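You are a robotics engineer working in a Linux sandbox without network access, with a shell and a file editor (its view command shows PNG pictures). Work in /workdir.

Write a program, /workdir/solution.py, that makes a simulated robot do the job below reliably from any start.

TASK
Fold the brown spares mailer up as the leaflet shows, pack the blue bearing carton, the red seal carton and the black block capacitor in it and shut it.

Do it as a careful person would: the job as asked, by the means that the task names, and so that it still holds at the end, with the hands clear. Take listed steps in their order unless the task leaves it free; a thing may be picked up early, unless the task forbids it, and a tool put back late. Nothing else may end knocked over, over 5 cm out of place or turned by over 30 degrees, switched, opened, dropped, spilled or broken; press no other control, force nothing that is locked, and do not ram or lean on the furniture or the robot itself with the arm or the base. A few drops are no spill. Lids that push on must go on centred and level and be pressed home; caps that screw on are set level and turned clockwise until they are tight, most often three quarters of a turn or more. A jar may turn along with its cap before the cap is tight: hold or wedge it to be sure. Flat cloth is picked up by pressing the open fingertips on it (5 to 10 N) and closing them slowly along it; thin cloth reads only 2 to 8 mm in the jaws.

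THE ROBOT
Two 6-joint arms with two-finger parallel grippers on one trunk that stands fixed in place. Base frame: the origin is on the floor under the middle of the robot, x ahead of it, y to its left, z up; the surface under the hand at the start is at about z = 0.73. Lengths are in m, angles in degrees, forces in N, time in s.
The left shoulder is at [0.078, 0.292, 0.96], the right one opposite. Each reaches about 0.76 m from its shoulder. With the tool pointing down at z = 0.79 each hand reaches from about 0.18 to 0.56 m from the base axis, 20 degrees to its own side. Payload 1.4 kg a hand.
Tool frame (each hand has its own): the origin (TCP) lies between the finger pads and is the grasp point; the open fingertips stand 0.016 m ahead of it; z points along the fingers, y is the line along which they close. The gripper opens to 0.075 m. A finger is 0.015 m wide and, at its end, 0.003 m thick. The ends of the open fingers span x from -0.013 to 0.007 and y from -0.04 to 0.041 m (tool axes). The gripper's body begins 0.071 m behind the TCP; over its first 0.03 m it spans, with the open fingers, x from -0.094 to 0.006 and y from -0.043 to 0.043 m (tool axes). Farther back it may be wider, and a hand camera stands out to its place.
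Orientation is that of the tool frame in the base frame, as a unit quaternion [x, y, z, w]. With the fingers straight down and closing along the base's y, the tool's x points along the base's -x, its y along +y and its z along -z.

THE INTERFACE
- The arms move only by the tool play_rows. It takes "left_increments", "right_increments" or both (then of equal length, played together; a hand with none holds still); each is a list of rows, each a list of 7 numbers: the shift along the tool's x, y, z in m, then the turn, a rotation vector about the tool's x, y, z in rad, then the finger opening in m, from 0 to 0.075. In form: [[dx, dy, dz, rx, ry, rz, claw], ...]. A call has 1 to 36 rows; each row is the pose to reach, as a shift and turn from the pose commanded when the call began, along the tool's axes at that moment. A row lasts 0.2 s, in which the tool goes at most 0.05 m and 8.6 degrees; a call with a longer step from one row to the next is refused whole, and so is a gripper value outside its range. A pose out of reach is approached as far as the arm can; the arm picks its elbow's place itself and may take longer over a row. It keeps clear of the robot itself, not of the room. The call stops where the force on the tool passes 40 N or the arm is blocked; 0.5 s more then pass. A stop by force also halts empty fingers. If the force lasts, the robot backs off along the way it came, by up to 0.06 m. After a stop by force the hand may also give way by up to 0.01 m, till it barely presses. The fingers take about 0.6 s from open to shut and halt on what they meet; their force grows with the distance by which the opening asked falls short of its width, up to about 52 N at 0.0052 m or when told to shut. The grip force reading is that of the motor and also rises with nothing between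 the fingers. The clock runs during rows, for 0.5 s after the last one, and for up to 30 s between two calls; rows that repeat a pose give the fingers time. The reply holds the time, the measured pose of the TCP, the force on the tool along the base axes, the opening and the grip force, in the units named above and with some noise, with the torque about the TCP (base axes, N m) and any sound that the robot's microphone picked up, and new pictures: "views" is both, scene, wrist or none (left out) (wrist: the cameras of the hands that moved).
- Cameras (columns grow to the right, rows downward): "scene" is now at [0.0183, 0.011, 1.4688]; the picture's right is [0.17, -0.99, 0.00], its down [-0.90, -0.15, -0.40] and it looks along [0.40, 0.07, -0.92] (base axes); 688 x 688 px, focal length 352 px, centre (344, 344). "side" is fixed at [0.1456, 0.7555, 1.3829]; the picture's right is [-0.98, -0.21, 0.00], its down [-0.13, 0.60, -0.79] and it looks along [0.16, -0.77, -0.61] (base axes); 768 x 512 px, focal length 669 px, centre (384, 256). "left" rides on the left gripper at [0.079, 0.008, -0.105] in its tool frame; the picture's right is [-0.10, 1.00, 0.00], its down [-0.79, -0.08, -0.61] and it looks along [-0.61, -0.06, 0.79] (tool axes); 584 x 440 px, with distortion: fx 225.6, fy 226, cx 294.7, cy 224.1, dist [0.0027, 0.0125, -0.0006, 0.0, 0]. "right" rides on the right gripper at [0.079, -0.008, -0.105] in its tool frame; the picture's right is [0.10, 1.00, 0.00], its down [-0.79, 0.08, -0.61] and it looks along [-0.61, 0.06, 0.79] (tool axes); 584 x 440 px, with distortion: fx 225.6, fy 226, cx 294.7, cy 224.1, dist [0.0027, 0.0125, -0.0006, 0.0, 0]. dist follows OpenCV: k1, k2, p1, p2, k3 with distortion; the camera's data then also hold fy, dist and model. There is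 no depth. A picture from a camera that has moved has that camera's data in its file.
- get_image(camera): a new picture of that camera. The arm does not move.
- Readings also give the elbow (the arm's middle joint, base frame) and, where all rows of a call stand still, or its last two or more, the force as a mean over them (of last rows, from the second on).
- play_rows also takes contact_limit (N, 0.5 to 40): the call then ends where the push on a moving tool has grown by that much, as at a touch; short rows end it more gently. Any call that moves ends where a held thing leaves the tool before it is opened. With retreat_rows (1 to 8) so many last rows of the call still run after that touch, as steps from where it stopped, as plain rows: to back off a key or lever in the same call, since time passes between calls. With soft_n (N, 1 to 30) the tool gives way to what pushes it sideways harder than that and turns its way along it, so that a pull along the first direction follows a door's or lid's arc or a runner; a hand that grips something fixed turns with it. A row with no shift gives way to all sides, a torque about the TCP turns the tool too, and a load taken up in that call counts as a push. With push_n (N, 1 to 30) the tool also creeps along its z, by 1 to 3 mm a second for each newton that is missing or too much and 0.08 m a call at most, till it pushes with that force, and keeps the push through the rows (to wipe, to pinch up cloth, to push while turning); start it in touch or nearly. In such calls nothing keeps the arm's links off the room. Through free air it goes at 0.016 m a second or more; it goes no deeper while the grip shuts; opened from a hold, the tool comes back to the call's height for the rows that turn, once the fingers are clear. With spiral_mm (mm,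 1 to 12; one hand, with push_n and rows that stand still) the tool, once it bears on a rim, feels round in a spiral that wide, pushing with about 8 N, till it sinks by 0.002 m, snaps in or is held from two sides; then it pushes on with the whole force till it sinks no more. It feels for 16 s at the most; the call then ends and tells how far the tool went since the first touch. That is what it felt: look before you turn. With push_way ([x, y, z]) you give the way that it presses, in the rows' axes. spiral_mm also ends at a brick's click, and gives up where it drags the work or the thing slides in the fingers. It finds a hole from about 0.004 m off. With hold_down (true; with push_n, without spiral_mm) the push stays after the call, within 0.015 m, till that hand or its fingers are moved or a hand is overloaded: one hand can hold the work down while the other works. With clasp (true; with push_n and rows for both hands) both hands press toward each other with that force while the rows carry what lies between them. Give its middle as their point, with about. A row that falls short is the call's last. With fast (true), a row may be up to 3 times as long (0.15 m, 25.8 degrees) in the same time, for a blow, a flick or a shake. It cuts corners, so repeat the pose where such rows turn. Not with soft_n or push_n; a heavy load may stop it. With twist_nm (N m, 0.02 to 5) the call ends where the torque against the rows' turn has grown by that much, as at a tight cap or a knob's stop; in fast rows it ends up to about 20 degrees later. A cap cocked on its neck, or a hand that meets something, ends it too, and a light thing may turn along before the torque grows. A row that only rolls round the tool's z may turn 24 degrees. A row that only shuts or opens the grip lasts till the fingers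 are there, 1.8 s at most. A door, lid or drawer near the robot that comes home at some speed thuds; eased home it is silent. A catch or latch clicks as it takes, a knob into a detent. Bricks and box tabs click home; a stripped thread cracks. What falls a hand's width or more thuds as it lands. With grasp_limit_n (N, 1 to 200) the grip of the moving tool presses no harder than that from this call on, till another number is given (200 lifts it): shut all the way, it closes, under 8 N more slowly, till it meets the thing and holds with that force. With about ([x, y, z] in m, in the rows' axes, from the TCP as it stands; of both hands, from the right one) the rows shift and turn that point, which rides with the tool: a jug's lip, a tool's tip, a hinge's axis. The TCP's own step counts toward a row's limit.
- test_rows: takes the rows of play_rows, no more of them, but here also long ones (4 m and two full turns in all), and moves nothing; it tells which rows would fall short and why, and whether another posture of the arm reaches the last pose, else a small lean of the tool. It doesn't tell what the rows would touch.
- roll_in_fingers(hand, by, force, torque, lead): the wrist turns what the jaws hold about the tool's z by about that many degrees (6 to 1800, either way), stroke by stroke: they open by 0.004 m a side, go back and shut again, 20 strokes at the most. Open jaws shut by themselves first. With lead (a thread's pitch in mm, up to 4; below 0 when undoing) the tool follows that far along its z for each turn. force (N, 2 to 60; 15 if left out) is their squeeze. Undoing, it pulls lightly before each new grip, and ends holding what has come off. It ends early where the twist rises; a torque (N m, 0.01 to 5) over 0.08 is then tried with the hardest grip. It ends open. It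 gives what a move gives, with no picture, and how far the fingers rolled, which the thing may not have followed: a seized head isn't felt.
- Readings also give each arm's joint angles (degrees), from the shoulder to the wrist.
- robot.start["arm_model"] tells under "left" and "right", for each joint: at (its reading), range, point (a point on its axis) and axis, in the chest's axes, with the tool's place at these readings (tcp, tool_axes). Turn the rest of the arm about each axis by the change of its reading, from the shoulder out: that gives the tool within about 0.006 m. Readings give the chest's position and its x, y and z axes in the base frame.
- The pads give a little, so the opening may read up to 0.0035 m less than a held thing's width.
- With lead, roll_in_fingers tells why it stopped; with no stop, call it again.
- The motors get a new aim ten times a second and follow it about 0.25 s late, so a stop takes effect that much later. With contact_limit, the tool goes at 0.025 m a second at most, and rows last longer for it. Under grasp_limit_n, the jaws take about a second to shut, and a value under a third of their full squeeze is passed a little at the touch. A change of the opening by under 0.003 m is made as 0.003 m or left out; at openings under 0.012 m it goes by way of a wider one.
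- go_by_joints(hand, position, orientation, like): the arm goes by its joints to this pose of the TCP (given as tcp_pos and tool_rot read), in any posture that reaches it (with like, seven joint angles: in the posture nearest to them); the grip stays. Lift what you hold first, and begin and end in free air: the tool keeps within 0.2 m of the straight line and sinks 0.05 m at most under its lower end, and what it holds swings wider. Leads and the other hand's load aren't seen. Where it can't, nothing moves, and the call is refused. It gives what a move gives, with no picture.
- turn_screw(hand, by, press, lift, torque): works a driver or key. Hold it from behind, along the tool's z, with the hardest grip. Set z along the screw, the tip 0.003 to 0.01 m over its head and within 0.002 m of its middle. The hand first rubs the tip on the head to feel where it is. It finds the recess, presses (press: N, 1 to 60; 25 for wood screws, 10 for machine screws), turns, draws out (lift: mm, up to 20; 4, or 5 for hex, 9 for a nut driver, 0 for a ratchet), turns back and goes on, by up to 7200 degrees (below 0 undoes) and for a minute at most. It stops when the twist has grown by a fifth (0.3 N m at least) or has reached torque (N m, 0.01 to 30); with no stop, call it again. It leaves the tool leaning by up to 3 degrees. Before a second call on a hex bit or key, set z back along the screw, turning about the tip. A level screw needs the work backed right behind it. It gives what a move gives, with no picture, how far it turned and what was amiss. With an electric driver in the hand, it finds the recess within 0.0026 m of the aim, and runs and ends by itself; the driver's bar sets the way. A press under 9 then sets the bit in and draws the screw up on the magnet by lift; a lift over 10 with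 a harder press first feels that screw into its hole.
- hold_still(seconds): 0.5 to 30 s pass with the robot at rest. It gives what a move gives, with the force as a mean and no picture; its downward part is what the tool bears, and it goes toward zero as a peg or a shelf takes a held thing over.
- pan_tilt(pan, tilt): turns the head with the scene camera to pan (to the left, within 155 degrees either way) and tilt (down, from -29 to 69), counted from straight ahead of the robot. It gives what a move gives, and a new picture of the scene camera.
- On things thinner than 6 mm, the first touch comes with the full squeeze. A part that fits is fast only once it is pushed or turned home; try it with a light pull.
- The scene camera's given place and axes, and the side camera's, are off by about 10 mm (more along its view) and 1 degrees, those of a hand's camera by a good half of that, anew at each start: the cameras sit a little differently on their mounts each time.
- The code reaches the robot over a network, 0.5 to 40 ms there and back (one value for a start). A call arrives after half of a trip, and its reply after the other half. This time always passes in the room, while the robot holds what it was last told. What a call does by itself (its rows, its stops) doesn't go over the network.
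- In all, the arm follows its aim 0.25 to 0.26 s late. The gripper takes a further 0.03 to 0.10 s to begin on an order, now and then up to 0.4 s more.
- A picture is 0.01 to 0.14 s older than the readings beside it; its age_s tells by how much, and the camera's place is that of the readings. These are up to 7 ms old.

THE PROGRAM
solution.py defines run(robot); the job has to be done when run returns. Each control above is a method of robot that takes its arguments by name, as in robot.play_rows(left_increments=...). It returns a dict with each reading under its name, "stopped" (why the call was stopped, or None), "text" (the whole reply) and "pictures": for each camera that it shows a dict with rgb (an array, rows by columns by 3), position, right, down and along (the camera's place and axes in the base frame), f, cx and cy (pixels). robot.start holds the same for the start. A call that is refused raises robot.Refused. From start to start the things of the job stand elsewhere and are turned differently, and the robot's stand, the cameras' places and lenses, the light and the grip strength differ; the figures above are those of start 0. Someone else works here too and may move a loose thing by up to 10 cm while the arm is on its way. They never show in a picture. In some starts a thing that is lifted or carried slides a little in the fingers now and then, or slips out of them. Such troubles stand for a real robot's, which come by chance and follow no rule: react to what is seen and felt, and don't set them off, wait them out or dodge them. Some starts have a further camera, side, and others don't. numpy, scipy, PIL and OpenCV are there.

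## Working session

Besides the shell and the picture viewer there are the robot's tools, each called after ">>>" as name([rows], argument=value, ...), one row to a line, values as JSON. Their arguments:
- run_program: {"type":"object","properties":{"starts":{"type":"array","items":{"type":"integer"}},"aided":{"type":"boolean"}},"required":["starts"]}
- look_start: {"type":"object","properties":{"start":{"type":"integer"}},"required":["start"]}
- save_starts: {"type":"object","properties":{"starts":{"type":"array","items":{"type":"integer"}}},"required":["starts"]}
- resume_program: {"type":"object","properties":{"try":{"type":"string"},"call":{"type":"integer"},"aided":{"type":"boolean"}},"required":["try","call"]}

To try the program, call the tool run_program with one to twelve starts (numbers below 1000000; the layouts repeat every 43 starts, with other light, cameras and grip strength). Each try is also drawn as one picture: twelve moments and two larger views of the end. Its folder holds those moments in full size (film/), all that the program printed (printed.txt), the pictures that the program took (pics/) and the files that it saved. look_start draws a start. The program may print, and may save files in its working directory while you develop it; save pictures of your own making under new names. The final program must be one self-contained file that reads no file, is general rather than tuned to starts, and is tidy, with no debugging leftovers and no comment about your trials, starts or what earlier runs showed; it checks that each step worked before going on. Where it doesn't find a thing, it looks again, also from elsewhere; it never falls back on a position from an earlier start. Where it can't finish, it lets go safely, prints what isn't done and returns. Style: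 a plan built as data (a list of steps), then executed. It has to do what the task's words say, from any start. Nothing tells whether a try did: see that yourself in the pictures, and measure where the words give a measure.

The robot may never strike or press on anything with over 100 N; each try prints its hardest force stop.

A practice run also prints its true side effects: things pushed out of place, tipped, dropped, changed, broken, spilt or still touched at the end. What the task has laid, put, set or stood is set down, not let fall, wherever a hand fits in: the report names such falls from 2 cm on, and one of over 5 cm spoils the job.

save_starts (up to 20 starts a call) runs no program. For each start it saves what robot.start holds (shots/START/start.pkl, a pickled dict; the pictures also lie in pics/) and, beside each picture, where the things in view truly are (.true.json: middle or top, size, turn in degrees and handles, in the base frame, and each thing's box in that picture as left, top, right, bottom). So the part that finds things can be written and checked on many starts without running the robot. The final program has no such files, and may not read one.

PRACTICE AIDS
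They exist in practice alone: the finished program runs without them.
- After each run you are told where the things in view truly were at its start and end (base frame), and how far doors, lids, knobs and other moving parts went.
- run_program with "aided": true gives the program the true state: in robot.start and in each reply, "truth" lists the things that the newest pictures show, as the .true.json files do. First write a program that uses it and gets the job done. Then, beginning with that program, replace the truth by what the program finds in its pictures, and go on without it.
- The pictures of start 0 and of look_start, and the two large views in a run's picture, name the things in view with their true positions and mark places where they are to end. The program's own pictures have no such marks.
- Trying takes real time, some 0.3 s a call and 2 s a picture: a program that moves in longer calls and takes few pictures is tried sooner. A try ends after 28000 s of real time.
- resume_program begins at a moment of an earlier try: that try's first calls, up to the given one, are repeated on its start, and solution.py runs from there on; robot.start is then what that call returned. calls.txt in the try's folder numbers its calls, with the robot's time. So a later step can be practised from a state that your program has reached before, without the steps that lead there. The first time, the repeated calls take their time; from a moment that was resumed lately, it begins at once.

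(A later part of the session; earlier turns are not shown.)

```bash
cd /workdir; cat src/g_fold.py
```

```text
HOLD = 22
SIDE_FLAPS = list(product(("outer", "top", "inner"), SIDES))


class Job(Bench):
    """Folds, packs and shuts the mailer."""

    def locate(self, creases=(), doubts=(), trust=45):
        """Corrects the mailer's place, and the angles of its creases, from new pictures.  `creases` tells which of them
        may be far off, and how far; `doubts` are quite other angles, taken if they fit better by more than `trust`."""
        views = self.views()
        loose = {**{name: 2.5 for name in PANELS if PANELS[name].parent}, **dict(creases)}
        frame = self.frame if self.holds else follow(views[0], self.frame, self.angles)
        fits = [locate(views, frame, {**self.angles, **doubt}, loose) for doubt in ({}, *doubts)]
        fit = max(fits, key=lambda fit: doubts and sum(cover(view, fit.frame, fit.angles) for view in views) + trust * (fit is fits[0]))
        self.frame, self.angles = fit.frame, fit.angles

    def dither(self, size):
        """An offset that differs from one attempt at a step to the next."""
        return (0, size, -size)[self.attempt % 3]

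    def pinch(self, side, thickness, what, **options):
        opening = self.close(side, **options)
        expect(thickness - 2 < opening < thickness + 2, f"the {HAND[side]} hand missed the {what}")

    # ---- the front wall

    def astride(self, side, opening, tilt=0, height=0, press=0, y=-45):
        """The hand astride the front wall, with its inner finger on the base behind the crease."""
        R = rx(-tilt) @ leaning(side, 25 + 3 * side, 0, 90)
        return self.at(side, (side * 77, y, CARD + height), R, -press * UP, (6.5, -side * opening / 2, 16))

    def land(self, side, tilt, y):
        """Lowers the open hand till it feels the card, and bears down there.  Returns the card's height and the push."""
        T = self.astride(side, OPEN, tilt, y=y)
        self.settle(side, raised(T, 6), OPEN)
        for _ in range(8):
            if self.arms.force(side)[2] < 4:
                self.go(side, raised(self.arms.aim(side), -1.5), speed=20)
        height, press = (self.arms.tool(side) - T)[2, 3], HOLD
        for _ in range(2):
            self.go(side, self.astride(side, OPEN, tilt, height, press, y), speed=40, dwell=1, may_stop=True)
            press += np.clip(0.7 * (HOLD - self.arms.force(side)[2]), -6, 6)
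        return height, press

    def grip_edge(self, side, tilt, width):
        """A hand presses on the base with its inner finger and closes the outer one on the front wall's edge.  Where
        the opening is not the width expected, it tries again a little otherwise.  Returns its height, push and place."""
        y = -44.5
        for _ in range(3):
            height, press = self.land(side, tilt, y)
            opening = self.close(side, GENTLE + 1 + self.attempt)
            self.note(f"gripped {height:.1f}")
            if width - 5 < opening < 73.5 and self.arms.squeeze(side) > 2:
                return height, press, y
            self.lift_off(side, tilt)
            y, tilt = (y + np.clip(width - opening, -3, 3), tilt + 0.6 * (opening < width)) if opening > 40 else (y, tilt - 1)
        raise Failed("the fingers missed the front wall's edge")

    def pry(self, side, tilts, height, press, y):
        """Tips the gripped wall up over the inner finger, which keeps bearing on the base."""
        for tilt in tilts:
            self.go(side, self.astride(side, self.arms.opening(side), tilt, height, press, y), spin=10, dwell=1, may_stop=True)
            expect(self.arms.squeeze(side) > 2 and self.arms.opening(side) > 25, "the front wall's edge slipped from the fingers")
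            press += np.clip(0.7 * (HOLD - self.arms.force(side)[2]), -6, 6)
        self.note(tilts[-1])

    def lift_off(self, side, tilt):
        if self.arms.opening(side) > 25:
            self.go(side, OPEN, grasp_limit_n=HARD, may_stop=True)
        self.go(side, raised(self.arms.tool(side), 5), speed=60, may_stop=True)
        self.go(side, OPEN, self.astride(side, OPEN, tilt, 8), grasp_limit_n=HARD)

    def hover(self):
        """Brings both hands over the front wall, with the blank in its place."""
        for _ in range(3):
            self.both(lambda side: [(self.astride(side, OPEN, 0, 70), OPEN)], dwell=2, grasp_limit_n=HARD)
            self.locate({"front": 4}, [{"front": angle} for angle in (0, 15, 30, 50) if self.attempt])
            distance, angle = apart(self.frame, self.goal())
            if distance < 25 and angle < 9:
                return
            self.square_blank()
        raise Failed("the blank does not stay in its place")

    def raise_front(self):
        """The hands take turns at gripping the wall's edge and tipping it up over their inner finger, till the right
        one can shut on the wall, which stands it up."""
        self.hover()
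        turns = ((RIGHT, (-1.2, 2, 5.5), 68), (LEFT, (1, 6, 13, 20, 28), 66), (RIGHT, (2, 6, 13, 20, 28), 7), (LEFT, (2, 9, 17, 25, 32), 7), (RIGHT, (2, 2), 7))
        for number, (side, tilts, width) in enumerate(turns[2 * (self.angles["front"] > 14):]):
            height, press, y = self.grip_edge(side, tilts[0], width)
            if number:
                self.lift_off(-side, 2)
            if side == RIGHT and self.arms.opening(side) < 58:
                break
            self.pry(side, tilts[1:], height, press, y)
        self.go(LEFT, self.astride(LEFT, OPEN, 2, 90), ready(LEFT))
        for opening, y, limit in ((30, -46, 20), (15, -47, 20), (7, -47.5, HARD)):
            opening = min(opening, self.arms.opening(RIGHT))
            self.go(RIGHT, (self.astride(RIGHT, opening, 1, height + 1, 7, y), opening), speed=40, grasp_limit_n=limit, may_stop=True)
        self.pinch(RIGHT, CARD, "front wall")
        self.angles["front"], self.holds[RIGHT] = 90, "front"

    def wall_grip(self, side, angle=89, press=0, radius=32):
        x, lean = {LEFT: (49, 36), RIGHT: (57, 27)}[side]
        point = (side * (x + (radius - 32) / 2), -HALF_DEPTH - radius * cosd(angle), CARD / 2 + radius * sind(angle))
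        return self.at(side, point, rx(90 - angle) @ leaning(side, lean, 0, 90), -press * UP)

    def take_front(self, side):
        """A hand takes the front wall, from the other one or as it has sprung back, and holds the blank down by it."""
        if not self.holds:
            self.angles.update({"front": 50, "back": min(self.angles["back"], 68)})
            self.locate({"front": 10, "back": 10, **dict.fromkeys(SIDE_FLAPS, 10)})
        if side not in self.holds:
            angle, opening = (89, 40) if self.holds else (70, OPEN)
            self.go(side, (self.wall_grip(side, angle, radius=110), opening), self.wall_grip(side, angle))
            self.pinch(side, CARD, "front wall")
            self.holds[side], self.angles["front"] = "front", 89
        if -side in self.holds:
            self.leave_front(-side)
        else:
            self.slide(side, WORK)
        self.go(side, self.wall_grip(side, press=12), may_stop=True)
        self.locate({"front": 4})

    def keep_front(self, side):
        """Makes sure that a hand still has the front wall."""
        if side not in self.holds or self.arms.opening(side) < 0.8:
            self.let_go()
            self.take_front(side)

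    def leave_front(self, side):
        self.holds.pop(side, None)
        self.go(side, self.arms.tool(side))
        self.go(side, 40)
        self.go(side, self.wall_grip(side, radius=130), ready(side))

    def slide(self, side, frame, press=0):
        """Moves the blank along the bench by its front wall."""
        self.go(side, self.wall_grip(side, 88))
        self.frame = frame
        self.go(side, self.wall_grip(side, 88), self.wall_grip(side, 88, press), speed=100)

    # ---- the back wall

    def swung(self, angle, gain=1, lead=0, extra=0):
        """The left hand with the base swung over its back crease by an angle, a little ahead and bearing on it."""
        wall = 90 - 0.29 * max(0, angle - 90)
        point = (-49, HALF_DEPTH * (1 - 2 * cosd(angle)) + 32 * cosd(wall) + lead, CARD / 2 + 2 * HALF_DEPTH * sind(angle) + 32 * sind(wall))
        around = 1 + 0.044 * min(angle, 0.38 * angle + 9)
        inward = np.interp(angle, (0, 50, 95, 104, 150), (0, 3, 3, 10, 10)) + extra
        return self.at(LEFT, point, rx(wall - 90) @ leaning(LEFT, 36, 0, 90), gain * rx(-angle) @ (0, inward, around))

    def crease_back(self):
        """Breaks the back crease by swinging the base over it, at first with the lid pinned down."""
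        self.keep_front(LEFT)
        self.slide(LEFT, SWING)

        def pin(x, y, z):
            return self.at(RIGHT, (x, y, z), leaning(RIGHT, 25, 0, 90))

        self.go(RIGHT, (pin(55, 143, 100), OPEN), pin(55, 143, 14))
        self.go(RIGHT, pin(55, 143, 3), speed=25)
        self.press(RIGHT, HOLD)
        lead = extra = 0
        for angles in ((10, 20, 30), (40, 50, 60), (70, 80, 90), (97, 104), (104,), (104,)):
            self.go(LEFT, *(self.swung(angle, 1, lead, extra) for angle in angles), speed=80)
            lead = np.clip(lead + (self.swung(angles[-1], 0) - self.arms.tool(LEFT))[0, 3], 0, 25)
            extra = np.clip(extra + (angles[-1] > 100) * (11 - self.arms.force(LEFT)[2]), 0, 16)
            self.note(f"{angles[-1]} {lead:.0f} {extra:.0f}")
        self.go(RIGHT, pin(55, 143, 8), pin(75, 170, 40), pin(190, 175, 120), ready(RIGHT))
        self.go(LEFT, *(self.swung(angle, 1, lead * share, extra * share) for angle, share in ((112, 1), (124, 0.8), (135, 0.5), (143, 0.2), (152, 0))),
                speed=60, dwell=2)
        self.note("top")
        self.go(LEFT, *(self.swung(angle, 0) for angle in range(132, 19, -20)), self.wall_grip(LEFT, 88), speed=100)
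        self.slide(LEFT, WORK, 14)
        self.angles["back"] = 62
        self.press(LEFT, HOLD)
        self.locate({"back": 12, "lid": 6})
        expect(self.angles["back"] > 45, "the back wall does not stay up")

    # ---- the ears

    def fold_back_ear(self, side):
        """Strokes the ear far over, so that it rests square to its wall."""
        self.keep_front(-side)
        self.press(-side, HOLD)
        name, point, wall = ("back ear", side), (side * 124, 90), self.angles["back"]

        def hand(angle):
            return leaning(side, *(np.interp(angle, (0, 50, 80, 140), row) for row in ((55, 55, 55, 38), (22, 35, 45, 68), (-15, -30, -30, -35))))

        def stroke(angle, gap=6, gain=1):
            angles = {name: angle, "back": np.interp(angle, (0, 20, 50, 90, 140, 175), (wall, wall + 11, wall + 14, wall + 5, 46, 33))}
            return self.at(side, spot(name, angles, (*point, -gap)), hand(angle), gain * effort(name, angles, point))

        entry = np.maximum(spot(name, {"back": wall}, (side * 124, 95, -18)), (-np.inf, -np.inf, 12))
        self.go(side, *((self.at(side, entry + way, hand(0)), 0) for way in ((side * 70, 0, 50), 0)))
        self.go(side, *(stroke(angle) for angle in (10, 30, 50, 70, 95, 115, 135, 155, 175)), speed=80)
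        self.note("over")
        self.go(side, stroke(140, 14, 0), stroke(100, 18, 0), stroke(75, 18, 0), self.at(side, (side * 190, -20, 90), leaning(side, 45, 45)))
        self.angles.update({name: 86, "back": wall - 7})
        self.locate({name: 12, "back": 8})
        expect(self.angles[name] > 75, "the ear does not stay in")

    def fold_front_ear(self, side):
        name, point, R = ("front ear", side), (side * 124, -92), leaning(side, 32, 0, 60)

        def stroke(angle, gap=6, gain=1):
            angles = {name: angle, "front": 89}
            return self.at(side, spot(name, angles, (*point, -gap)), R, gain * effort(name, angles, point))

        self.keep_front(-side)
        self.go(side, (raised(stroke(0, 30), 70), 0), stroke(0, 22))
        self.go(side, *(stroke(angle) for angle in np.linspace(10, 166, 9)), speed=80)
        self.note("over")
        self.go(side, stroke(126, 18, 0), stroke(96, 18, 0), raised(stroke(96, 18, 0), 80))
        self.angles[name] = 86
        self.locate({name: 12, "back": 5})
        expect(self.angles[name] > 75, "the ear does not stay in")

    def ear_grip(self, side, wall, ear, back=0, press=0):
        P = panel_pose(("back ear", side), {"back": wall, ("back ear", side): ear})
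        z, x = P[:3, :3] @ (-side * sind(37), -cosd(37), 0), P[:3, :3] @ (side * cosd(37), -sind(37), 0)
        return self.at(side, apply(P, (side * 113, 86, 0)) - back * z, axes(z, x), -press * UP)

    def ears_grip(self, side, x, y, z, tilt=38, force=None):
        return self.at(side, (side * x, y, z), rx(tilt) @ leaning(side), force)

    def erect_back(self, side):
        """Bends the back wall upright by its ear, so that it springs back less."""
        wall = self.angles["back"]
        self.go(side, self.ears_grip(side, 100, -30, 150), (self.ear_grip(side, wall, 84, 70), 50), self.ear_grip(side, wall, 84))
        self.pinch(side, CARD, "back ear")
        self.go(side, *(self.ear_grip(side, wall + (94 - wall) * share, 90, press=5 * share) for share in (0, 0.33, 0.66, 1)), speed=50, dwell=1)
        self.note("erect")
        self.go(side, 13, may_stop=True)
        self.angles["back"] = 68

    def join_ears(self, side):
        """Pinches both ears of a side together, which holds both walls upright.  A light grip first drags the back
        ear down, sliding on the front one."""
        def arc(angle, press=0, back=0):
            _, y, z = spot("back", {"back": angle}, (0, 62.3, 40.5))
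            R = rx(np.interp(angle, (68, 92), (49, 39))) @ leaning(side)
            return self.at(side, (side * 90, y + self.dither(-2.5), z) - back * R[:, 2], R, press * rx(angle + 76) @ UP)

        ear = ("back ear", side)
        self.keep_front(-side)
        if self.attempt:
            self.locate({"back": 8, ear: 10}, [{"back": angle} for angle in (50, 60)])
        if self.angles[ear] < 77:
            self.fold_back_ear(side)
        if self.angles["back"] < 63:
            self.erect_back(side)
        self.go(side, self.ears_grip(side, 91, -10, 90))
        self.go(side, 44)
        self.go(side, arc(68, back=10), speed=100)
        self.settle(side, arc(68), 44)
        self.note("astride")
        self.pinch(side, CARD, "ears")
        self.close(side, 11)
        self.go(side, *(arc(angle, 9) for angle in (76, 84, 88)), speed=15, dwell=2, may_stop=True)
        for _ in range(5):
            high = apply(self.arms.tool(side), TIP)[2] - BENCH - 8.5
            self.note(f"dragged {high:.1f}")
            if high > 0.7:
                self.go(side, raised(self.arms.aim(side), -min(high, 3)), speed=15, dwell=2, may_stop=True)
        self.pinch(side, CARD, "ears")
        self.go(side, raised(self.arms.tool(side), 2), speed=15, dwell=1, may_stop=True)
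        self.angles.update({"back": 88, ear: 90, ("front ear", side): 90})
        self.note("hard")
        self.locate({"back": 8}, [{"back": angle} for angle in (55, 70)])
        upright = self.angles["back"] > 84
        self.angles["back"] = self.angles["back"] if upright else 68
< truncated lines 276-297 >
...0, z + 25), R)
            self.go(side, (outside, 0), self.at(side, (side * 124, y - 22, z), R))
            self.go(side, self.at(side, (side * 114, depth, z), R, (0, 2, 0)), dwell=2, speed=80)
            self.note("pushed")
            self.go(side, self.at(side, (side * 160, depth - 15, z + 5), R), outside)
            self.angles[name] = -6
            self.locate({name: 6, "lid": 4})

    def lift_flap(self, side):
        """Tips the blank to get a finger under the side flap, and lifts the flap against the ears."""
        held = self.arms.tool(-side)
        tipped = raised(self.frame @ about(ry(-side * 12), (-side * HALF_WIDTH, 0, 0)) @ inv(self.frame) @ held, 12)
        self.arms.move({-side: [held, tipped], side: [self.flap(side, 280, 120, 52), self.flap(side, 260, 14, 52)]})
        self.go(side, self.flap(side, 197, 14, 52))
        self.note("under")
        self.arms.move({-side: [loaded(-side, held, -8 * UP)], side: [self.flap(side, 192, 24, 52)]}, speed=60)
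        moved = apply(self.arms.tool(-side), TIP) - apply(held, TIP)
        expect(moved[2] < 3.5 and self.arms.opening(-side) > 0.8, "the box slipped in the fingers")
        self.frame, self.angles["outer", side] = shift(*moved[:2]) @ self.frame, 45
        way = [self.flap(side, *row) for row in ((180, 58, 52), (155, 88, 48, 20, 7), (122, 104, 35, 50, 17), (90, 106, 22, OPEN, 25))]
        for part in (way[:2], way[2:3], way[3:]):
            self.go(side, *part, speed=60, dwell=1, may_stop=True)
            self.note("raised")
            if norm(self.arms.force(side)) > 11:
                self.go(side, *way[1::-1], speed=80)
                raise Failed("the side flap caught on something")

    def roll_side(self, side):
        """Stands a side flap up, rolls it over the ears and presses its tab home."""
        def mark(angle):
            return (*self.flap(side, HALF_WIDTH + 2 - 42 * sind(angle), WALL_TOP + 2 + 42 * cosd(angle), 22 - angle / 5, OPEN, 25),
                    -3 * np.array([side * cosd(angle), 0, sind(angle)]))

        clicks = self.arms.clicks
        if self.attempt:
            self.hold_anew(-side)
        self.clear_wing(side)
        self.lift_flap(side)
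        self.stroke(side, [mark(angle) for angle in (22, 48, 72, 96)], [self.jaws(side, *row) for row in ((49, 68), (38, 58), (25, 52), (11, 48))])
        self.note("over")
        self.angles.update({("top", side): 50, ("inner", side): 50})
        if self.close(side) > 4 * CARD:
            self.go(side, OPEN, dwell=2)
        self.pinch(side, 3 * CARD, "side wall")
        for opening in (10.2, 9.7, 10.7, 10.0, 9.4, 10.4):
            if self.arms.clicks == clicks:
                self.seat_tab(side, opening)
        expect(self.arms.clicks > clicks, "the tab did not click")
        self.angles.update({("outer", side): 90, ("top", side): 82, ("inner", side): 98, ("back ear", side): 90, ("front ear", side): 90})
        self.holds[side] = "wall"
        self.let_wall(-side)
        self.locate({("top", side): 8, ("inner", side): 8})
        self.bring(side, 12)

    def hold_anew(self, side):
        """Lets the box go and takes it again: by a side wall that is finished, or else by the ears."""
        self.let_go()
        if self.angles["outer", side] < 80:
            return self.join_ears(side)
        self.locate(dict.fromkeys(SIDE_FLAPS, 10))
        self.go(side, self.jaws(side, 100, 40), self.jaws(side, 15, 40))
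        self.pinch(side, 3 * CARD, "side wall")
        self.holds[side] = "wall"
        self.bring(side, 12)

    def seat_tab(self, side, opening):
        """The fingers hold the inner wall over its slot and stroke it down, first loosely and then with a light grip."""
        for waypoint in (self.arms.tool(side), 15, self.jaws(side, 23, 15)):
            self.go(side, waypoint, speed=30, may_stop=True)
        self.go(side, opening, dwell=3, may_stop=True)
        self.go(side, self.jaws(side, 15, opening), speed=12, may_stop=True)
        self.note("loose")
        self.close(side, 8)
        self.go(side, self.jaws(side, 13, 0, 14), speed=15, dwell=1, may_stop=True)
        self.note("light")
        self.close(side)

    def bring(self, side, press):
        """The hand that holds the box takes it back to its place."""
        T = WORK @ inv(self.frame) @ self.arms.tool(side)
        self.frame = WORK
        self.go(side, raised(self.arms.tool(side), 3), raised(T, 3), speed=60, dwell=1)
        self.go(side, loaded(side, T, -press * UP), speed=40, dwell=1)
        self.locate()

    def let_wall(self, side):
        self.holds.pop(side, None)
        T = self.arms.tool(side)
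        self.go(side, T)
        self.go(side, self.arms.opening(side) + 16)
        self.go(side, raised(T @ shift(z=-50), 70), ready(side))

    # ---- packing

    def square_box(self):
        """Takes the open box back to its place by its front wall, if it has strayed."""
        def grip(z):
            return self.at(side, (side * 32, -HALF_DEPTH, z), leaning(side, 15, 0, 90))

        for _ in range(3):
            self.locate({"lid": 5})
            distance, angle = apart(self.frame, WORK)
            if distance < 15 and angle < 5:
                return
            side = LEFT if self.frame[1, 3] > 0 else RIGHT
            self.go(side, (grip(130), 36), grip(44))
            self.pinch(side, CARD, "front wall")
            self.frame = WORK
            self.go(side, grip(45), speed=80, dwell=1)
            self.settle(side, grip(44), 0)
            self.go(side, 30)
            self.go(side, grip(130), ready(side))
        raise Failed("the box does not stay in its place")

    def put_in(self, part):
        """Sets a part down on the box's floor, which the hand feels while it still holds the part."""
        side = part.side
        if not self.handy(part, self.places[part]):
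            self.move_aside(part)
        grip = self.take(part)
        R, height = ry(part.lean) @ rx(PACK_TILT) @ leaning(side), CARD + grip[2, 3] + 16 * grip[2, 2] + part.size[0] / 2 * sind(abs(part.lean))
        entry, slot = part.slots

        def way(*points):
            return [self.at(side, point, R) for point in points]

        self.carry(part, raised(self.places[part] @ grip, 70), *way((side * 170, -70, 110), (entry, -60, 110), (entry, -12, 80), (entry, -2, 45)))
        self.carry(part, *way((entry, 0, height + 5), (slot, 0, height + 5)), speed=50)
        self.go(side, *way((slot, 0, height - 1)), speed=20, contact_limit=4, may_stop=True)
        self.go(side, part.size[0] + 5)
        self.go(side, *way((slot, -2, 45), (slot, -12, 80), (slot, -60, 110), (side * 170, -70, 110)), ready(side))

    def lies_inside(self, part):
        """Whether a hand's camera, looking straight down, sees a part in the box."""
        side = part.side
        before = self.at(side, (side * 110, -90, 150), leaning(side, 0, 0, 70))
        self.go(side, (before, OPEN), self.at(side, (-side * 15, -62, 115), leaning(side, -4, 0, 90)), dwell=2)
        view, = self.views([side])
        self.go(side, before, ready(side))
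        view.blockers += [(solid, T) for solid, T, _ in walls(self.frame, self.angles)]
        score, place = part.find_near(view, self.frame, 70, 2)
        return score > 0.15 and (np.abs((inv(self.frame) @ place)[:2, 3]) < (72, 38)).all()

    def pack(self, part):
        self.square_box()
        if not (self.attempt and self.lies_inside(part)):
            self.put_in(part)
        del self.places[part]

    # ---- the lid

    def vee(self, side, out, ahead, opening, up, lean=75, lid=0, force=(0, 0, 0)):
        """The hand reaching in from the side astride the lid, its front finger `out` beyond the wing's crease,
        `ahead` before the lid and `up` from the lid's crease."""
        point = spot("lid", {"back": 90, "lid": lid}, (side * (LID_HALF + out), LID_HINGE + up, ahead))
        return self.at(side, point, rx(max(lid, 3)) @ leaning(side, lean, 0, 90), force, (0, side * opening / 2, 16)), opening

    def stroke(self, side, marks, away):
        """Pushes a flap along marks (pose, opening, force) and goes away.  The hand makes up for its lag, and the
        other one, which holds the lid, braces itself against the push."""
        held, aim, lag = self.arms.tool(-side), self.arms.aim(-side), np.zeros(3)
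        for T, opening, force in marks + marks[-1:]:
            force = self.frame[:3, :3] @ force * (1 + 0.2 * self.attempt)
            for _ in range(3):
                self.arms.move({side: [(shift(*lag) @ loaded(side, T, force), opening)],
                                -side: [loaded(-side, aim, -force, apply(inv(held) @ T, TIP))]}, speed=80, may_stop=True)
                miss = apply(self.arms.tool(-side) @ inv(held) @ T, TIP) - apply(self.arms.tool(side), TIP)
                lag = np.clip(lag + 0.7 * miss, -30, 30)
                self.note(np.round(self.frame[:3, :3].T @ lag))
                if miss @ unit(force) < 4:
                    break
        self.arms.move({side: away, -side: [aim]}, speed=70)

    def clamp_lid(self, side):
        """Takes the lid low down by one edge, and sets the box square by it."""
        self.square_box()
        lid = self.angles["lid"] + self.angles["back"] - 90
        self.go(side, self.vee(side, 90, 20, 40, 56, 62, lid), self.vee(side, -20, 20, 40, 26, 72, lid))
        self.pinch(side, CARD, "lid")
        self.holds[side], self.frame = "lid", WORK
        self.go(side, self.vee(side, -20, 1.5, 0, 26, 72), self.vee(side, -20, 1.5, 0, 26, 72, force=-4 * UP), speed=60)
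        self.angles["lid"] = 0
        self.locate()

    def unclamp_lid(self, side):
        self.holds.pop(side, None)
        self.go(side, 30)
        self.go(side, self.vee(side, 75, 15, 30, 55, 70))

    def fold_tuck(self, side):
        def finger(angle, radius, opening, out=-34, lean=76):
            gap = 1.5 + 7 * sind(angle) + 7 * max(0, cosd(angle))
            return self.vee(side, out, radius * sind(angle) - gap * cosd(angle), opening,
                            LID_END - LID_HINGE + radius * cosd(angle) + gap * sind(angle), lean)

        self.go(side, self.vee(side, 80, -24, 55, 143, 62), self.vee(side, -34, -24, 55, 143, 76))
        rows = ((12, 44, 55), (28, 44, 55), (46, 43, 55), (68, 42, 55), (90, 41, 55), (112, 40, 50), (132, 39, 42), (150, 38, 28))
        self.stroke(side, [(*finger(*row), effort("tuck", {"back": 90, "tuck": row[0]}, (0, LID_END + row[1]))) for row in rows],
                    [finger(*row) for row in ((125, 40, 48), (100, 44, 60), (75, 48, 60), (65, 48, 60), (65, 48, 60, 70, 62))])
        self.angles["tuck"] = 80
        self.locate({"tuck": 12}, [{"tuck": angle} for angle in (0, 25, 50)])
        expect(self.angles["tuck"] > 60, "the tuck flap does not stay in")

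    def fold_wing(self, side):
        """Strokes a wing over and pinches it flat on the lid."""
        name = ("wing", side)

        def mark(angle, radius, opening, up):
            ahead = radius * sind(angle) - 1.5 * cosd(angle) * (2 + cosd(angle))
            return (*self.vee(side, radius * cosd(angle) + 2 * sind(angle), ahead, opening, up),
                    effort(name, {"back": 90, name: angle}, (side * (LID_HALF + radius), 170)))

        self.go(side, self.vee(side, 75, -24, 50, 56, 64), self.vee(side, 42, -20, 50, 56))
        rows = ((15, 42, 52, 56), (40, 42, 52, 56), (65, 41, 52, 55), (90, 40, 50, 53), (112, 38, 43, 50), (132, 35, 34, 47), (150, 32, 22, 45))
        self.stroke(side, [mark(*row) for row in rows], [self.vee(side, -29, 5, 8, 45), self.vee(side, -28, 4, 0, 45, force=-3 * UP)])
        opening = self.close(side)
        self.note("pinched")
        expect(1.5 * CARD < opening < 4 * CARD, "the wing did not fold over")
        self.angles[name], self.holds[side] = 170, "wing"

    def crease_lid(self):
        """Bends the lid forward by its wings and lets it go."""
        self.both(lambda side: [self.vee(side, -28, 4, 0, 45, 76, lid, -4 * UP) for lid in (10, 20, 30, 40)], speed=60)
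        self.note("forward")
        self.holds.clear()
        self.both(lambda side: [self.vee(side, *row, 20) for row in ((-28, 4, 0, 45, 76), (-26, 20, 26, 45, 76), (-10, 30, 40, 48, 76),
                                                                     (12, 30, 45, 52, 76), (60, 26, 45, 60, 66))], speed=60)
        self.both(lambda side: [ready(side)])
        self.angles.update({"lid": 18, ("wing", LEFT): 100, ("wing", RIGHT): 100})
        self.locate({"lid": 8, "tuck": 8, ("wing", LEFT): 10, ("wing", RIGHT): 10})
        expect(min(self.angles["wing", side] for side in SIDES) > 86, "the wings do not stay in")

    def ridge(self, side, lid, tuck, tilt, above=0, press=0):
        """The hand astride the crease between lid and tuck flap, which it holds at an angle."""
        half = (180 - tuck) / 2
        opening = 80 * sind(half)
        depth = (opening / 2 - CARD / 2 / cosd(half)) * cosd(half) / sind(half)
        point = spot("lid", {"back": 90, "lid": lid}, (side * 15, LID_END, 0)) - (depth - above) * rx(lid - half) @ UP
        return self.at(side, point, rx(tilt) @ leaning(side, 10, 0, 90), -press * UP), opening

    def on_lid(self, side, lid, up, tilt, opening, press):
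        """The hand with its back finger on the lid."""
        point = spot("lid", {"back": 90, "lid": lid}, (side * 15, LID_HINGE + up, -CARD / 2))
        return self.at(side, point, rx(tilt) @ leaning(side, 10, 0, 90), -press * UP, (0, -side * (opening / 2 + 1.5), 16)), opening

    def shut(self, side):
        """Leads the lid down with the tuck flap bent in behind the front wall, and presses it home."""
        lid, tuck = self.angles["lid"] + self.angles["back"] - 90, self.angles["tuck"]
        self.go(side, (self.at(side, (side * 130, 0, 215), leaning(side, 10, 0, 90)), 60),
                raised(self.ridge(side, lid, tuck, 0, 18)[0], 25), self.ridge(side, lid, tuck, -2, 18))
        self.go(side, *(self.ridge(side, *row, press=press) for *row, press in
                        ((35, tuck + 4, -3, 2), (45, 102, 5, 2), (50, 118, 13, 2), (58, 120, 22, 3), (66, 120, 28, 3))), speed=50)
        self.note("entering")
        self.go(side, *(self.on_lid(side, *row) for row in ((70, 66, 12, 52, 3), (75, 66, 2, 70, 4), (82, 68, 0, OPEN, 4), (90, 72, 0, OPEN, 6))), speed=45)
        self.note("down")
        self.go(side, self.on_lid(side, 90, 72, 0, OPEN, 16), speed=20, dwell=3)
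        rest = self.on_lid(side, 90, 72, 0, OPEN, 0)[0]
        gap = (self.arms.tool(side) - rest)[2, 3]
        self.go(side, rest, raised(rest, 60), ready(side))
        self.angles.update({"lid": 90, "tuck": 85, ("wing", LEFT): 100, ("wing", RIGHT): 100})
        self.locate({"lid": 4}, [{"lid": lid, "tuck": tuck} for lid in (30, 45, 60) for tuck in (80, 40, 0)], trust=0)
        expect(gap < 3 and self.angles["lid"] > 72, "the lid does not stay shut")

    def note(self, tag):
        pass
```

```bash
cd /workdir; cat dev/hook.py; cat tools/off.py; ls runs | tail -30; ls runs/116* | head -40
```

```text
# ======================================================== dev hook
import pickle, sys, time, io, traceback
np.set_printoptions(precision=1, suppress=True, linewidth=200, legacy="1.25")
_G = globals()
def _known():
    K = {id(v): ('g', k) for k, v in _G.items() if isinstance(v, (type, Part)) and getattr(v, '__module__', None) == Part.__module__}
    for i, s in enumerate(_SOLIDS): K[id(s)] = ('s', i)
    return K
_SOLIDS = [BEAM, LIMB, *PALM, *CAMERA_MOUNT, *WRIST, *FINGER[-1], *FINGER[1]]
def dump(obj, fn, robot=None):
    K = _known(); K[id(robot)] = ('r', 0) if robot is not None else None
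    class P(pickle.Pickler):
        def persistent_id(s, o): return K.get(id(o))
    with open(fn, 'wb') as f: P(f).dump(obj)
def undump(fn, robot=None):
    class U(pickle.Unpickler):
        def persistent_load(s, p): return _G[p[1]] if p[0] == 'g' else _SOLIDS[p[1]] if p[0] == 's' else robot
    return U(open(fn, 'rb')).load()
_vi = View.__init__
def _vinit(s, pic): _vi(s, pic); s.raw = np.asarray(pic['rgb'], np.uint8)
View.__init__ = _vinit
View.__getstate__ = lambda s: {k: v for k, v in s.__dict__.items() if k != 'rgb'}
def _vset(s, d): s.floor = 0; s.__dict__.update(d); s.rgb = cv2.GaussianBlur(s.raw.astype(np.float32), (0, 0), 0.6)
View.__setstate__ = _vset
def short(n):
    if isinstance(n, tuple): return ''.join(w[0] for w in n[0].split()) + 'LR'[n[1] > 0]
    return n
def tname(n):
    if isinstance(n, tuple): return HAND[n[1]] + ' ' + {'wing': 'lid wing', 'outer': 'outer wall', 'top': 'wall top', 'inner': 'inner wall'}.get(n[0], n[0])
    return {'front': 'front wall', 'back': 'back wall', 'tuck': 'tuck flap'}.get(n, n)
class Spy:
    def __init__(s, robot): s.r = robot; s.n = 0; s.truth = {}; s.fresh = {}; s.Refused = robot.Refused; s.start = robot.start; s.note(robot.start); s.log = []
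    def note(s, r):
        if 'truth' in r and r.get('pictures'):
            for t in r['truth']:
                n = t['name'].replace('brown spares mailer', 'm'); s.truth[n] = t; s.fresh[n] = getattr(s, 'moves', 0)
    def __getattr__(s, name):
        if name in ('moves',): return 0
        f = getattr(s.r, name)
        def call(**kw):
            try: r = f(**kw)
            except s.Refused as e: print(f'   [{s.n}] REFUSED', name, str(e)[:150]); raise
            s.n += 1
            if name != 'get_image': s.moves += 1
            s.note(r); s.log.append((s.n, name, kw, {k: v for k, v in r.items() if k not in ('pictures', 'text', 'truth')}))
            for k, v in r.items():
                if 'out of reach' in k: print(f'   [{s.n}] REACH', k[:5], str(v)[:110])
            if r.get('stopped') and 'as much as' not in r['stopped']: print(f'   [{s.n}] STOP', r['stopped'][11:72])
            if r.get('heard'): print(f'   [{s.n}] heard', r['heard'])
            return r
        return call
    def now(s): return {n: t for n, t in s.truth.items() if s.fresh[n] == s.moves}
def true_angles(job): T = job.arms.robot.now(); return {n: T['m ' + tname(n)]['now'] for n in PANELS if 'm ' + tname(n) in T}
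def state(job):
    T = job.arms.robot.now(); A = true_angles(job); m = T.get('m')
    out = f'{job.frame[0,3]:.0f},{job.frame[1,3]:.0f},{yaw_of(job.frame):.0f}'
    if m: out += f'/{m["centre"][0]*1e3:.0f},{m["centre"][1]*1e3:.0f},{m["yaw"]:.0f}' + (f',t{m["tilt"]}' if m.get('tilt') else '')
    for n, a in job.angles.items():
        if n in getattr(job, 'creases', ()) or abs(a - A.get(n, a)) > 5: out += f' {short(n)}{a:.0f}' + (f'/{A[n]:.0f}' if n in A else '')
    return out
def peek(job, tag=''):
    job.arms.robot.get_image(camera='scene'); print('    ', tag, state(job))
def _note(job, tag):
    if not NOTES(job.stepno): return
    spy = job.arms.robot; [spy.get_image(camera=c) for c in NOTECAMS]; A = true_angles(job); m = spy.now().get('m', {}); old = getattr(job, '_old', {}); job._old = {**old, **A}
    hands = ' '.join(f'{HAND[g][0]}{job.arms.opening(g):.1f}' + str(np.round(job.frame[:3, :3].T @ job.arms.force(g)).astype(int).tolist()).replace(' ', '') for g in SIDES if norm(job.arms.force(g)) > 3 or 0.5 < job.arms.opening(g) < 70)
    print(f'   [{spy.n}] {tag}:', *(f'{short(n)}{a:.0f}' for n, a in A.items() if abs(a - old.get(n, 0)) > (1 if n in ('back', 'front') else 3)), f't{m["tilt"]}' if m.get('tilt') else '', hands)
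Job.note = _note
NOTES = lambda i: True
_locate = Job.locate
def _spylocate(job, creases=(), *a, **k):
    job.creases = dict(creases); _locate(job, creases, *a, **k); job._old = {**getattr(job, '_old', {}), **true_angles(job)}; job.seen = state(job)
    if CHEAT:
        A = true_angles(job); m = job.arms.robot.now().get('m'); job.angles.update(A)
        if m and hasattr(job, 'gauge'):
            T = job.gauge @ on_bench(m['centre'][0] * 1e3, m['centre'][1] * 1e3, m['yaw']); d = apart(T, job.frame)
            if d[0] > 4 or d[1] > 2.5: print('   frame off', np.round(d, 1), '-> truth'); job.frame = T
Job.locate = _spylocate
_flat = Bench.find_flat
def _spyflat(job):
    _flat(job); m = job.arms.robot.now().get('m')
    if m: job.gauge = job.frame @ inv(on_bench(m['centre'][0] * 1e3, m['centre'][1] * 1e3, m['yaw']))
    if NOTES(job.stepno): print('   flat', state(job))
Bench.find_flat = _spyflat
CHEAT = False
NOTES = lambda i: i == 7 or i > 14
_views = Bench.views
def _spyviews(job, *a, **k):
    V = _views(job, *a, **k); spy = job.arms.robot
    if KEEP and job.stepno >= KEEP[0]: dump(dict(views=V, frame=job.frame, angles=dict(job.angles), truth=spy.now(), step=job.stepname, creases=getattr(job, 'creases', {}), gauge=getattr(job, 'gauge', None), caller=sys._getframe(1).f_code.co_name), f'look_{spy.n:03d}.pkl')
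    return V
Bench.views = _spyviews
RESUME = None; STOP = None; KEEP = (2,); EXTRA = None
class Halt(Exception): pass
def _wrap(i, name, step):
    def action(job, *arguments):
        spy = job.arms.robot; job.stepno, job.stepname = i, name
        rep = job.arms.reply; job.arms.reply = {k: v for k, v in rep.items() if k != 'pictures'}
        if not job.attempt: dump((job, spy.n), f'state_{i:02d}.pkl', spy)
        if i == STOP: raise Halt()
        n0 = spy.n
        try: step(job, *arguments)
        except Exception as e:
            if not isinstance(e, Failed): print(traceback.format_exc()[-400:])
            _spyviews(job); print(f'{i} [{n0}-{spy.n}] FAIL', state(job), end=' :: ')
            if not RETRY(i): print(e); raise Halt()
            raise
        if VERBOSE(i) and spy.n > n0: print(f'{i} [{n0}] {name[:20]}: {job.__dict__.pop("seen", "")}')
    return action
def run(robot):
    spy = Spy(robot); first = 0
    if robot.start['t'] > 0.5:
        import glob
        for fn in sorted(glob.glob('/workdir/runs/*/state_[0-9][0-9].pkl'), reverse=True):
            try: job, n = undump(fn, spy)
            except Exception: continue
            r = job.arms.reply
            if abs(r['t'] - robot.start['t']) < 0.6 and all(norm(np.subtract(r[k], robot.start[k])) < 0.002 for k in ('left_tcp_pos', 'right_tcp_pos')): break
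        else: raise RuntimeError('no state')
        first = [s[0] for s in PLAN].index(job.stepname) if job.stepname in [s[0] for s in PLAN] else int(fn[-6:-4])
        print('resume', fn[14:], first); spy.n = n; job.arms.reply = robot.start
    else: job = Job(spy)
    for k, v in Job(spy).__dict__.items(): job.__dict__.setdefault(k, v)
    PLAN[:] = [(name, _wrap(i, name, step), *a) for i, (name, step, *a) in enumerate(PLAN)]
    try: print('UNDONE', execute(job, first)[:1])
    except Halt: pass
    except Exception: print(traceback.format_exc()[-600:])
    if EXTRA: EXTRA(job)
    _spyviews(job); job.arms.reply = {k: v for k, v in job.arms.reply.items() if k != 'pictures'}
    dump((job, spy.n), 'state_end.pkl', spy); pickle.dump(spy.log, open('log.pkl', 'wb'))
VERBOSE = lambda i: i > 5
RETRY = lambda i: True
NOTECAMS = ('scene',)
import glob,sys,json,time
_src='\n\n'.join(open(f).read() for f in sorted(glob.glob('/workdir/src/*.py')))+open('/workdir/dev/hook.py').read()
exec(compile(_src,'src','exec'))
def overlay(v,fit=None,S=2,crop=None,k=0):
    im=cv2.resize(((v.rgb/255.)**.7*255).astype('uint8'),None,fx=S,fy=S,interpolation=cv2.INTER_CUBIC)
    if fit:
        o=fit.outlines[k]; w=fit.weights[sum(len(x.owner) for x in fit.outlines[:k]):]
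        for p,k,c in zip(o.pixels,w,o.on_card): cv2.circle(im,tuple(int(x) for x in np.round(((p+.5)*S-.5)*8)),8,((0,255,255) if c else (0,255,0)) if k>.3 else (255,0,0),-1,shift=3)
    if crop: im=im[int(crop[1]*S):int(crop[3]*S),int(crop[0]*S):int(crop[2]*S)]
    return im
def save(ims,cols,fn='/tmp/a.png'):
    ims=list(ims); h=max(i.shape[0] for i in ims); w=max(i.shape[1] for i in ims); ims=[np.pad(i,((0,h-i.shape[0]),(0,w-i.shape[1]),(0,0))) for i in ims]; ims+=[ims[0]*0]*(-len(ims)%cols)
    cv2.imwrite(fn,np.vstack([np.hstack(ims[k:k+cols]) for k in range(0,len(ims),cols)])[...,::-1])
def job_of(run,step='end'): return undump(f'/workdir/runs/{run}/state_{step if step=="end" else "%02d"%step}.pkl')[0]
def looks(run): return [(int(f[-7:-4]),undump(f)) for f in sorted(glob.glob(f'/workdir/runs/{run}/look_*.pkl'))]
def gaps(job,side,T,opening,angles,skip=(),lim=6):
    """near panels: signed gap of panel points to the arm's solids"""
    out={}
    for n,P in unfold(angles).items():
        if n in skip: continue
        p=PANELS[n]; xs=np.mgrid[p.outline[:,0].min():p.outline[:,0].max()+1:3,p.outline[:,1].min():p.outline[:,1].max()+1:3].reshape(2,-1).T
        xs=np.c_[xs,np.zeros(len(xs))]; xs=xs[(xs@p.solid.planes[:,:3].T+p.solid.planes[:,3]).max(1)<=0.01]; xs=np.vstack([xs,p.rim[:,0]])
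        pts=apply(job.frame@P,xs); g=[s.gap(Q,pts)-1.5 for s,Q in arm_solids(side,T,opening)]
        if min(g)<lim: out[short(n)]=(round(min(g)),int(np.argmin(g)))
    return out
def logof(run): return pickle.load(open(f'/workdir/runs/{run}/log.pkl','rb'))
def dense(n,step=4):
    p=PANELS[n]; xs=np.mgrid[p.outline[:,0].min():p.outline[:,0].max()+1:step,p.outline[:,1].min():p.outline[:,1].max()+1:step].reshape(2,-1).T
    xs=np.c_[xs,np.zeros(len(xs))]; xs=xs[(xs@p.solid.planes[:,:3].T+p.solid.planes[:,3]).max(1)<=0.01]; return np.vstack([xs,p.rim[:,0]])
DENSE={n:dense(n,8) for n in PANELS}
def cloud(angles,names,frame=WORK): return np.vstack([apply(frame@P,DENSE[n]) for n,P in unfold(angles,names).items()])
def clear(side,T,opening,pts,skip=()): return min(s.gap(Q,pts) for i,(s,Q) in enumerate(arm_solids(side,T,opening)[:12]) if i not in skip)-1.5
def floor_gap(side,T,opening,skip=(0,3)): return min(apply(Q,s.corners)[:,2].min() for i,(s,Q) in enumerate(arm_solids(side,T,opening)[:12]) if i not in skip)-BENCH
def show(run,a,b,step):
    j=job_of(run,step); F=j.frame
    for n,nm,kw,r in logof(run):
        if nm=='play_rows' and a<=n<=b:
            j.arms.reply=r; o=f'{n} '
            for g in SIDES:
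                if HAND[g]+'_increments' in kw: o+=f"{HAND[g][0]}{np.round(apply(inv(F),apply(j.arms.tool(g),TIP))).astype(int).tolist()} o{j.arms.opening(g):.1f} g{j.arms.squeeze(g):.0f} F{np.round(F[:3,:3].T@j.arms.force(g)).astype(int).tolist()} "
            print(o.replace(', ',','))
def wshow(run,a,b,step):
    j=job_of(run,step)
    for n,nm,kw,r in logof(run):
        if nm=='play_rows' and a<=n<=b:
            j.arms.reply=r; o=f'{n} '
            for g in SIDES:
                if HAND[g]+'_increments' in kw: o+=f"{HAND[g][0]}{np.round(apply(j.arms.tool(g),TIP)-(0,0,BENCH)).astype(int).tolist()} o{j.arms.opening(g):.1f} g{j.arms.squeeze(g):.0f} F{np.round(j.arms.force(g)).astype(int).tolist()} "
            print(o.replace(', ',','))
def view_of(run,pic,step='end',opening=62):
    j=job_of(run,step); d=json.load(open(f'/workdir/runs/{run}/pics/{pic}.json')); d['rgb']=cv2.imread(f'/workdir/runs/{run}/pics/{pic}.png')[...,::-1]
    v=View(d); side=LEFT if 'left' in pic else RIGHT; o=[w for w in looks(run)[0][1]['views'] if w.camera==side][0]
    v.camera=side; v.reading=v.given@inv(inv(o.reading)@o.given); c=j.arms.calibration; v.pose=c.camera(side,v.given,v.reading)
    v.blockers=[(BEAM,np.eye(4))]+arm_solids(side,c.true_tool(side,v.reading),opening,False); v.bench,v.card=j.arms.hues[side]; return v
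107_start95
108_start99
109_start108
109_start109
109_start110
109_start111
109_start112
109_start113
109_start114
109_start116
109_start117
109_start118
109_start119
109_start99
110_start110
111_start99
112_start110
113_start99
114_start99
115_start116
116_start108
116_start112
116_start116
116_start119
116_start120
116_start122
116_start123
116_start124
116_start126
116_start127
runs/116_start108:
calls.txt
film
film.png
log.pkl
look_036.pkl
look_038.pkl
look_040.pkl
look_051.pkl
look_066.pkl
look_070.pkl
look_125.pkl
look_146.pkl
look_152.pkl
look_158.pkl
look_167.pkl
look_174.pkl
look_180.pkl
look_199.pkl
look_254.pkl
look_259.pkl
look_306.pkl
look_311.pkl
look_317.pkl
look_319.pkl
look_335.pkl
look_337.pkl
look_350.pkl
look_352.pkl
look_365.pkl
look_371.pkl
look_387.pkl
look_421.pkl
look_432.pkl
look_435.pkl
pics
printed.txt
solution.py
state_00.pkl
state_01.pkl
```

```bash
cd /workdir; for s in 112 122 124 126; do echo == $s; grep -v '^ *flat' runs/116_start$s/printed.txt | cut -c1-200 | head -70; done
```

```text
== 112
1 [3-35] FAIL 442,-124,-40/455,-121,-39 :: learn the hands' and cameras' errors: the pictures of the blank do not agree
15 [241] join the left ears: 383,-8,-90/398,0,-89 back89/88
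   [279] STOP row 1 (right hand): the held thing left the tool; the command
   [300] heard click
   [331] STOP row 4 (left hand): the held thing left the tool; the commande
   [352] heard click
   [377] STOP row 14 (left hand): the held thing left the tool; the command
19 [368-382] FAIL 384,-2,-90/395,1,-90 lid-2/-1 tL73/80 iL89/99 :: pack the blue bearing carton: the blue bearing carton slipped out
   [407] STOP row 6 (left hand): the held thing left the tool; the commande
19 [388-412] FAIL 383,-2,-90/395,1,-90 lid-1/-1 tL73/80 iL89/99 :: pack the blue bearing carton: the blue bearing carton slipped out
   [444] STOP row 6 (left hand): the held thing left the tool; the commande
20 [434-449] FAIL 384,-2,-90/395,1,-90 lid-1/-1 tL75/80 iL87/99 :: pack the red seal carton: the red seal carton slipped out
   [482] STOP row 11 (right hand): the held thing left the tool; the comman
21 [473-487] FAIL 383,-2,-90/395,1,-90 lid-1/-1 iR91/99 :: pack the black block capacitor: the black block capacitor slipped out
21 [493-516] FAIL 384,-1,-90/395,1,-90 lid-1/-1 tR75/80 iR84/99 :: pack the black block capacitor: the hand missed the black block capacitor
21 [521-537] FAIL 384,-2,-90/395,1,-90 lid-1 tL74/80 iL80/99 tR72/80 iR80/99 :: pack the black block capacitor: the hand missed the black block capacitor
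21 [542-558] FAIL 384,-2,-90/395,1,-90 lid-1 tL75/80 iL78/99 tR72/80 iR79/99 :: pack the black block capacitor: the hand missed the black block capacitor
UNDONE ['pack the black block capacitor']
== 122
   [44] STOP row 9 (left hand): the held thing left the tool; the commande
3 [36-49] FAIL 449,-100,-92/461,-106,-93 :: move the blue bearing carton aside: the blue bearing carton slipped out
   [63] STOP row 7 (left hand): the held thing left the tool; the commande
3 [55-68] FAIL 449,-100,-92/461,-106,-93 :: move the blue bearing carton aside: the blue bearing carton slipped out
   [80] STOP row 8 (left hand): the held thing left the tool; the commande
3 [74-85] FAIL 449,-100,-92/461,-106,-93 :: move the blue bearing carton aside: the blue bearing carton slipped out
15 [254] join the left ears: 381,-6,-90/397,-8,-91 back90/90
   [311] heard click
   [365] heard click
   [467] REACH left  row 1 (row 1: the arm can't take that pose from this posture; short by 0.0 m and 3.0 degrees)
UNDONE []
== 124
   [42] STOP row 12 (left hand): the held thing left the tool; the command
3 [36-47] FAIL 441,-143,-148/453,-140,-147 :: move the blue bearing carton aside: the blue bearing carton slipped out
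   [166] STOP row 1 (right hand): the held thing left the tool; the command
   [167] STOP ght hand): the held thing left the tool; the commanded pose i
15 [234] join the left ears: 380,-6,-91/392,-3,-90 back89/88
   [274] STOP row 2 (right hand): the held thing left the tool; the command
   [296] heard click
   [326] STOP row 2 (left hand): the held thing left the tool; the commande
   [334] heard click
   [364] STOP row 12 (left hand): the held thing left the tool; the command
19 [355-369] FAIL 383,-0,-90/392,2,-89 lid-3/-1 tL75/81 iL86/98 :: pack the blue bearing carton: the blue bearing carton slipped out
19 [375-391] FAIL 383,-0,-90/392,2,-89 lid-2 tL72/81 iR92/100 :: pack the blue bearing carton: the blue bearing carton lies where the hand cannot take it
19 [395-411] FAIL 384,-1,-90/392,2,-89 lid-2/-1 tL70/81 iL78/98 :: pack the blue bearing carton: the hand missed the blue bearing carton
   [533] STOP row 13 (left hand): the held thing left the tool; the command
UNDONE []
== 126
   [41] REACH left  row 7 (row 7: joint 4 at its end (1 is at the shoulder); short by 0.025 m and 1.0 degrees)
   [108] REACH right row 4 (row 4: the arm would meet the robot's body; short by 0.005 m and 1.0 degrees)
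7 [95-134] FAIL 369,-0,-91/344,6,-92 front4/-0 :: raise the front wall: the fingers missed the front wall's edge
   [152] REACH right row 1 (row 1: the arm would meet the robot's body; short by 0.004 m and 1.0 degrees)
   [152] REFUSED go_by_joints it found no way there; nothing moved
   [154] REACH right row 2 (row 2: the arm would meet the robot's body; short by 0.006 m and 2.0 degrees)
   [186] STOP row 1 (right hand): the force on the tool passed its limit at
   [187] STOP ght hand): the held thing left the tool; the commanded pose i
15 [255] join the left ears: 382,3,-91/381,14,-88 back92/90 feR80/87
   [311] heard click
   [351] heard click
   [376] STOP row 12 (left hand): the held thing left the tool; the command
   [376] heard thud
19 [366-381] FAIL 384,2,-91/378,12,-89 lid-4/-1 tL73/80 iL86/99 :: pack the blue bearing carton: the blue bearing carton slipped out
19 [387-403] FAIL 384,1,-91/378,12,-89 lid-3 tL72/80 iL86/99 tR92/80 :: pack the blue bearing carton: the blue bearing carton lies where the hand cannot take it
19 [407-423] FAIL 384,2,-91/378,12,-89 lid-5/-1 tL72/80 iL86/99 :: pack the blue bearing carton: the hand missed the blue bearing carton
UNDONE []
```

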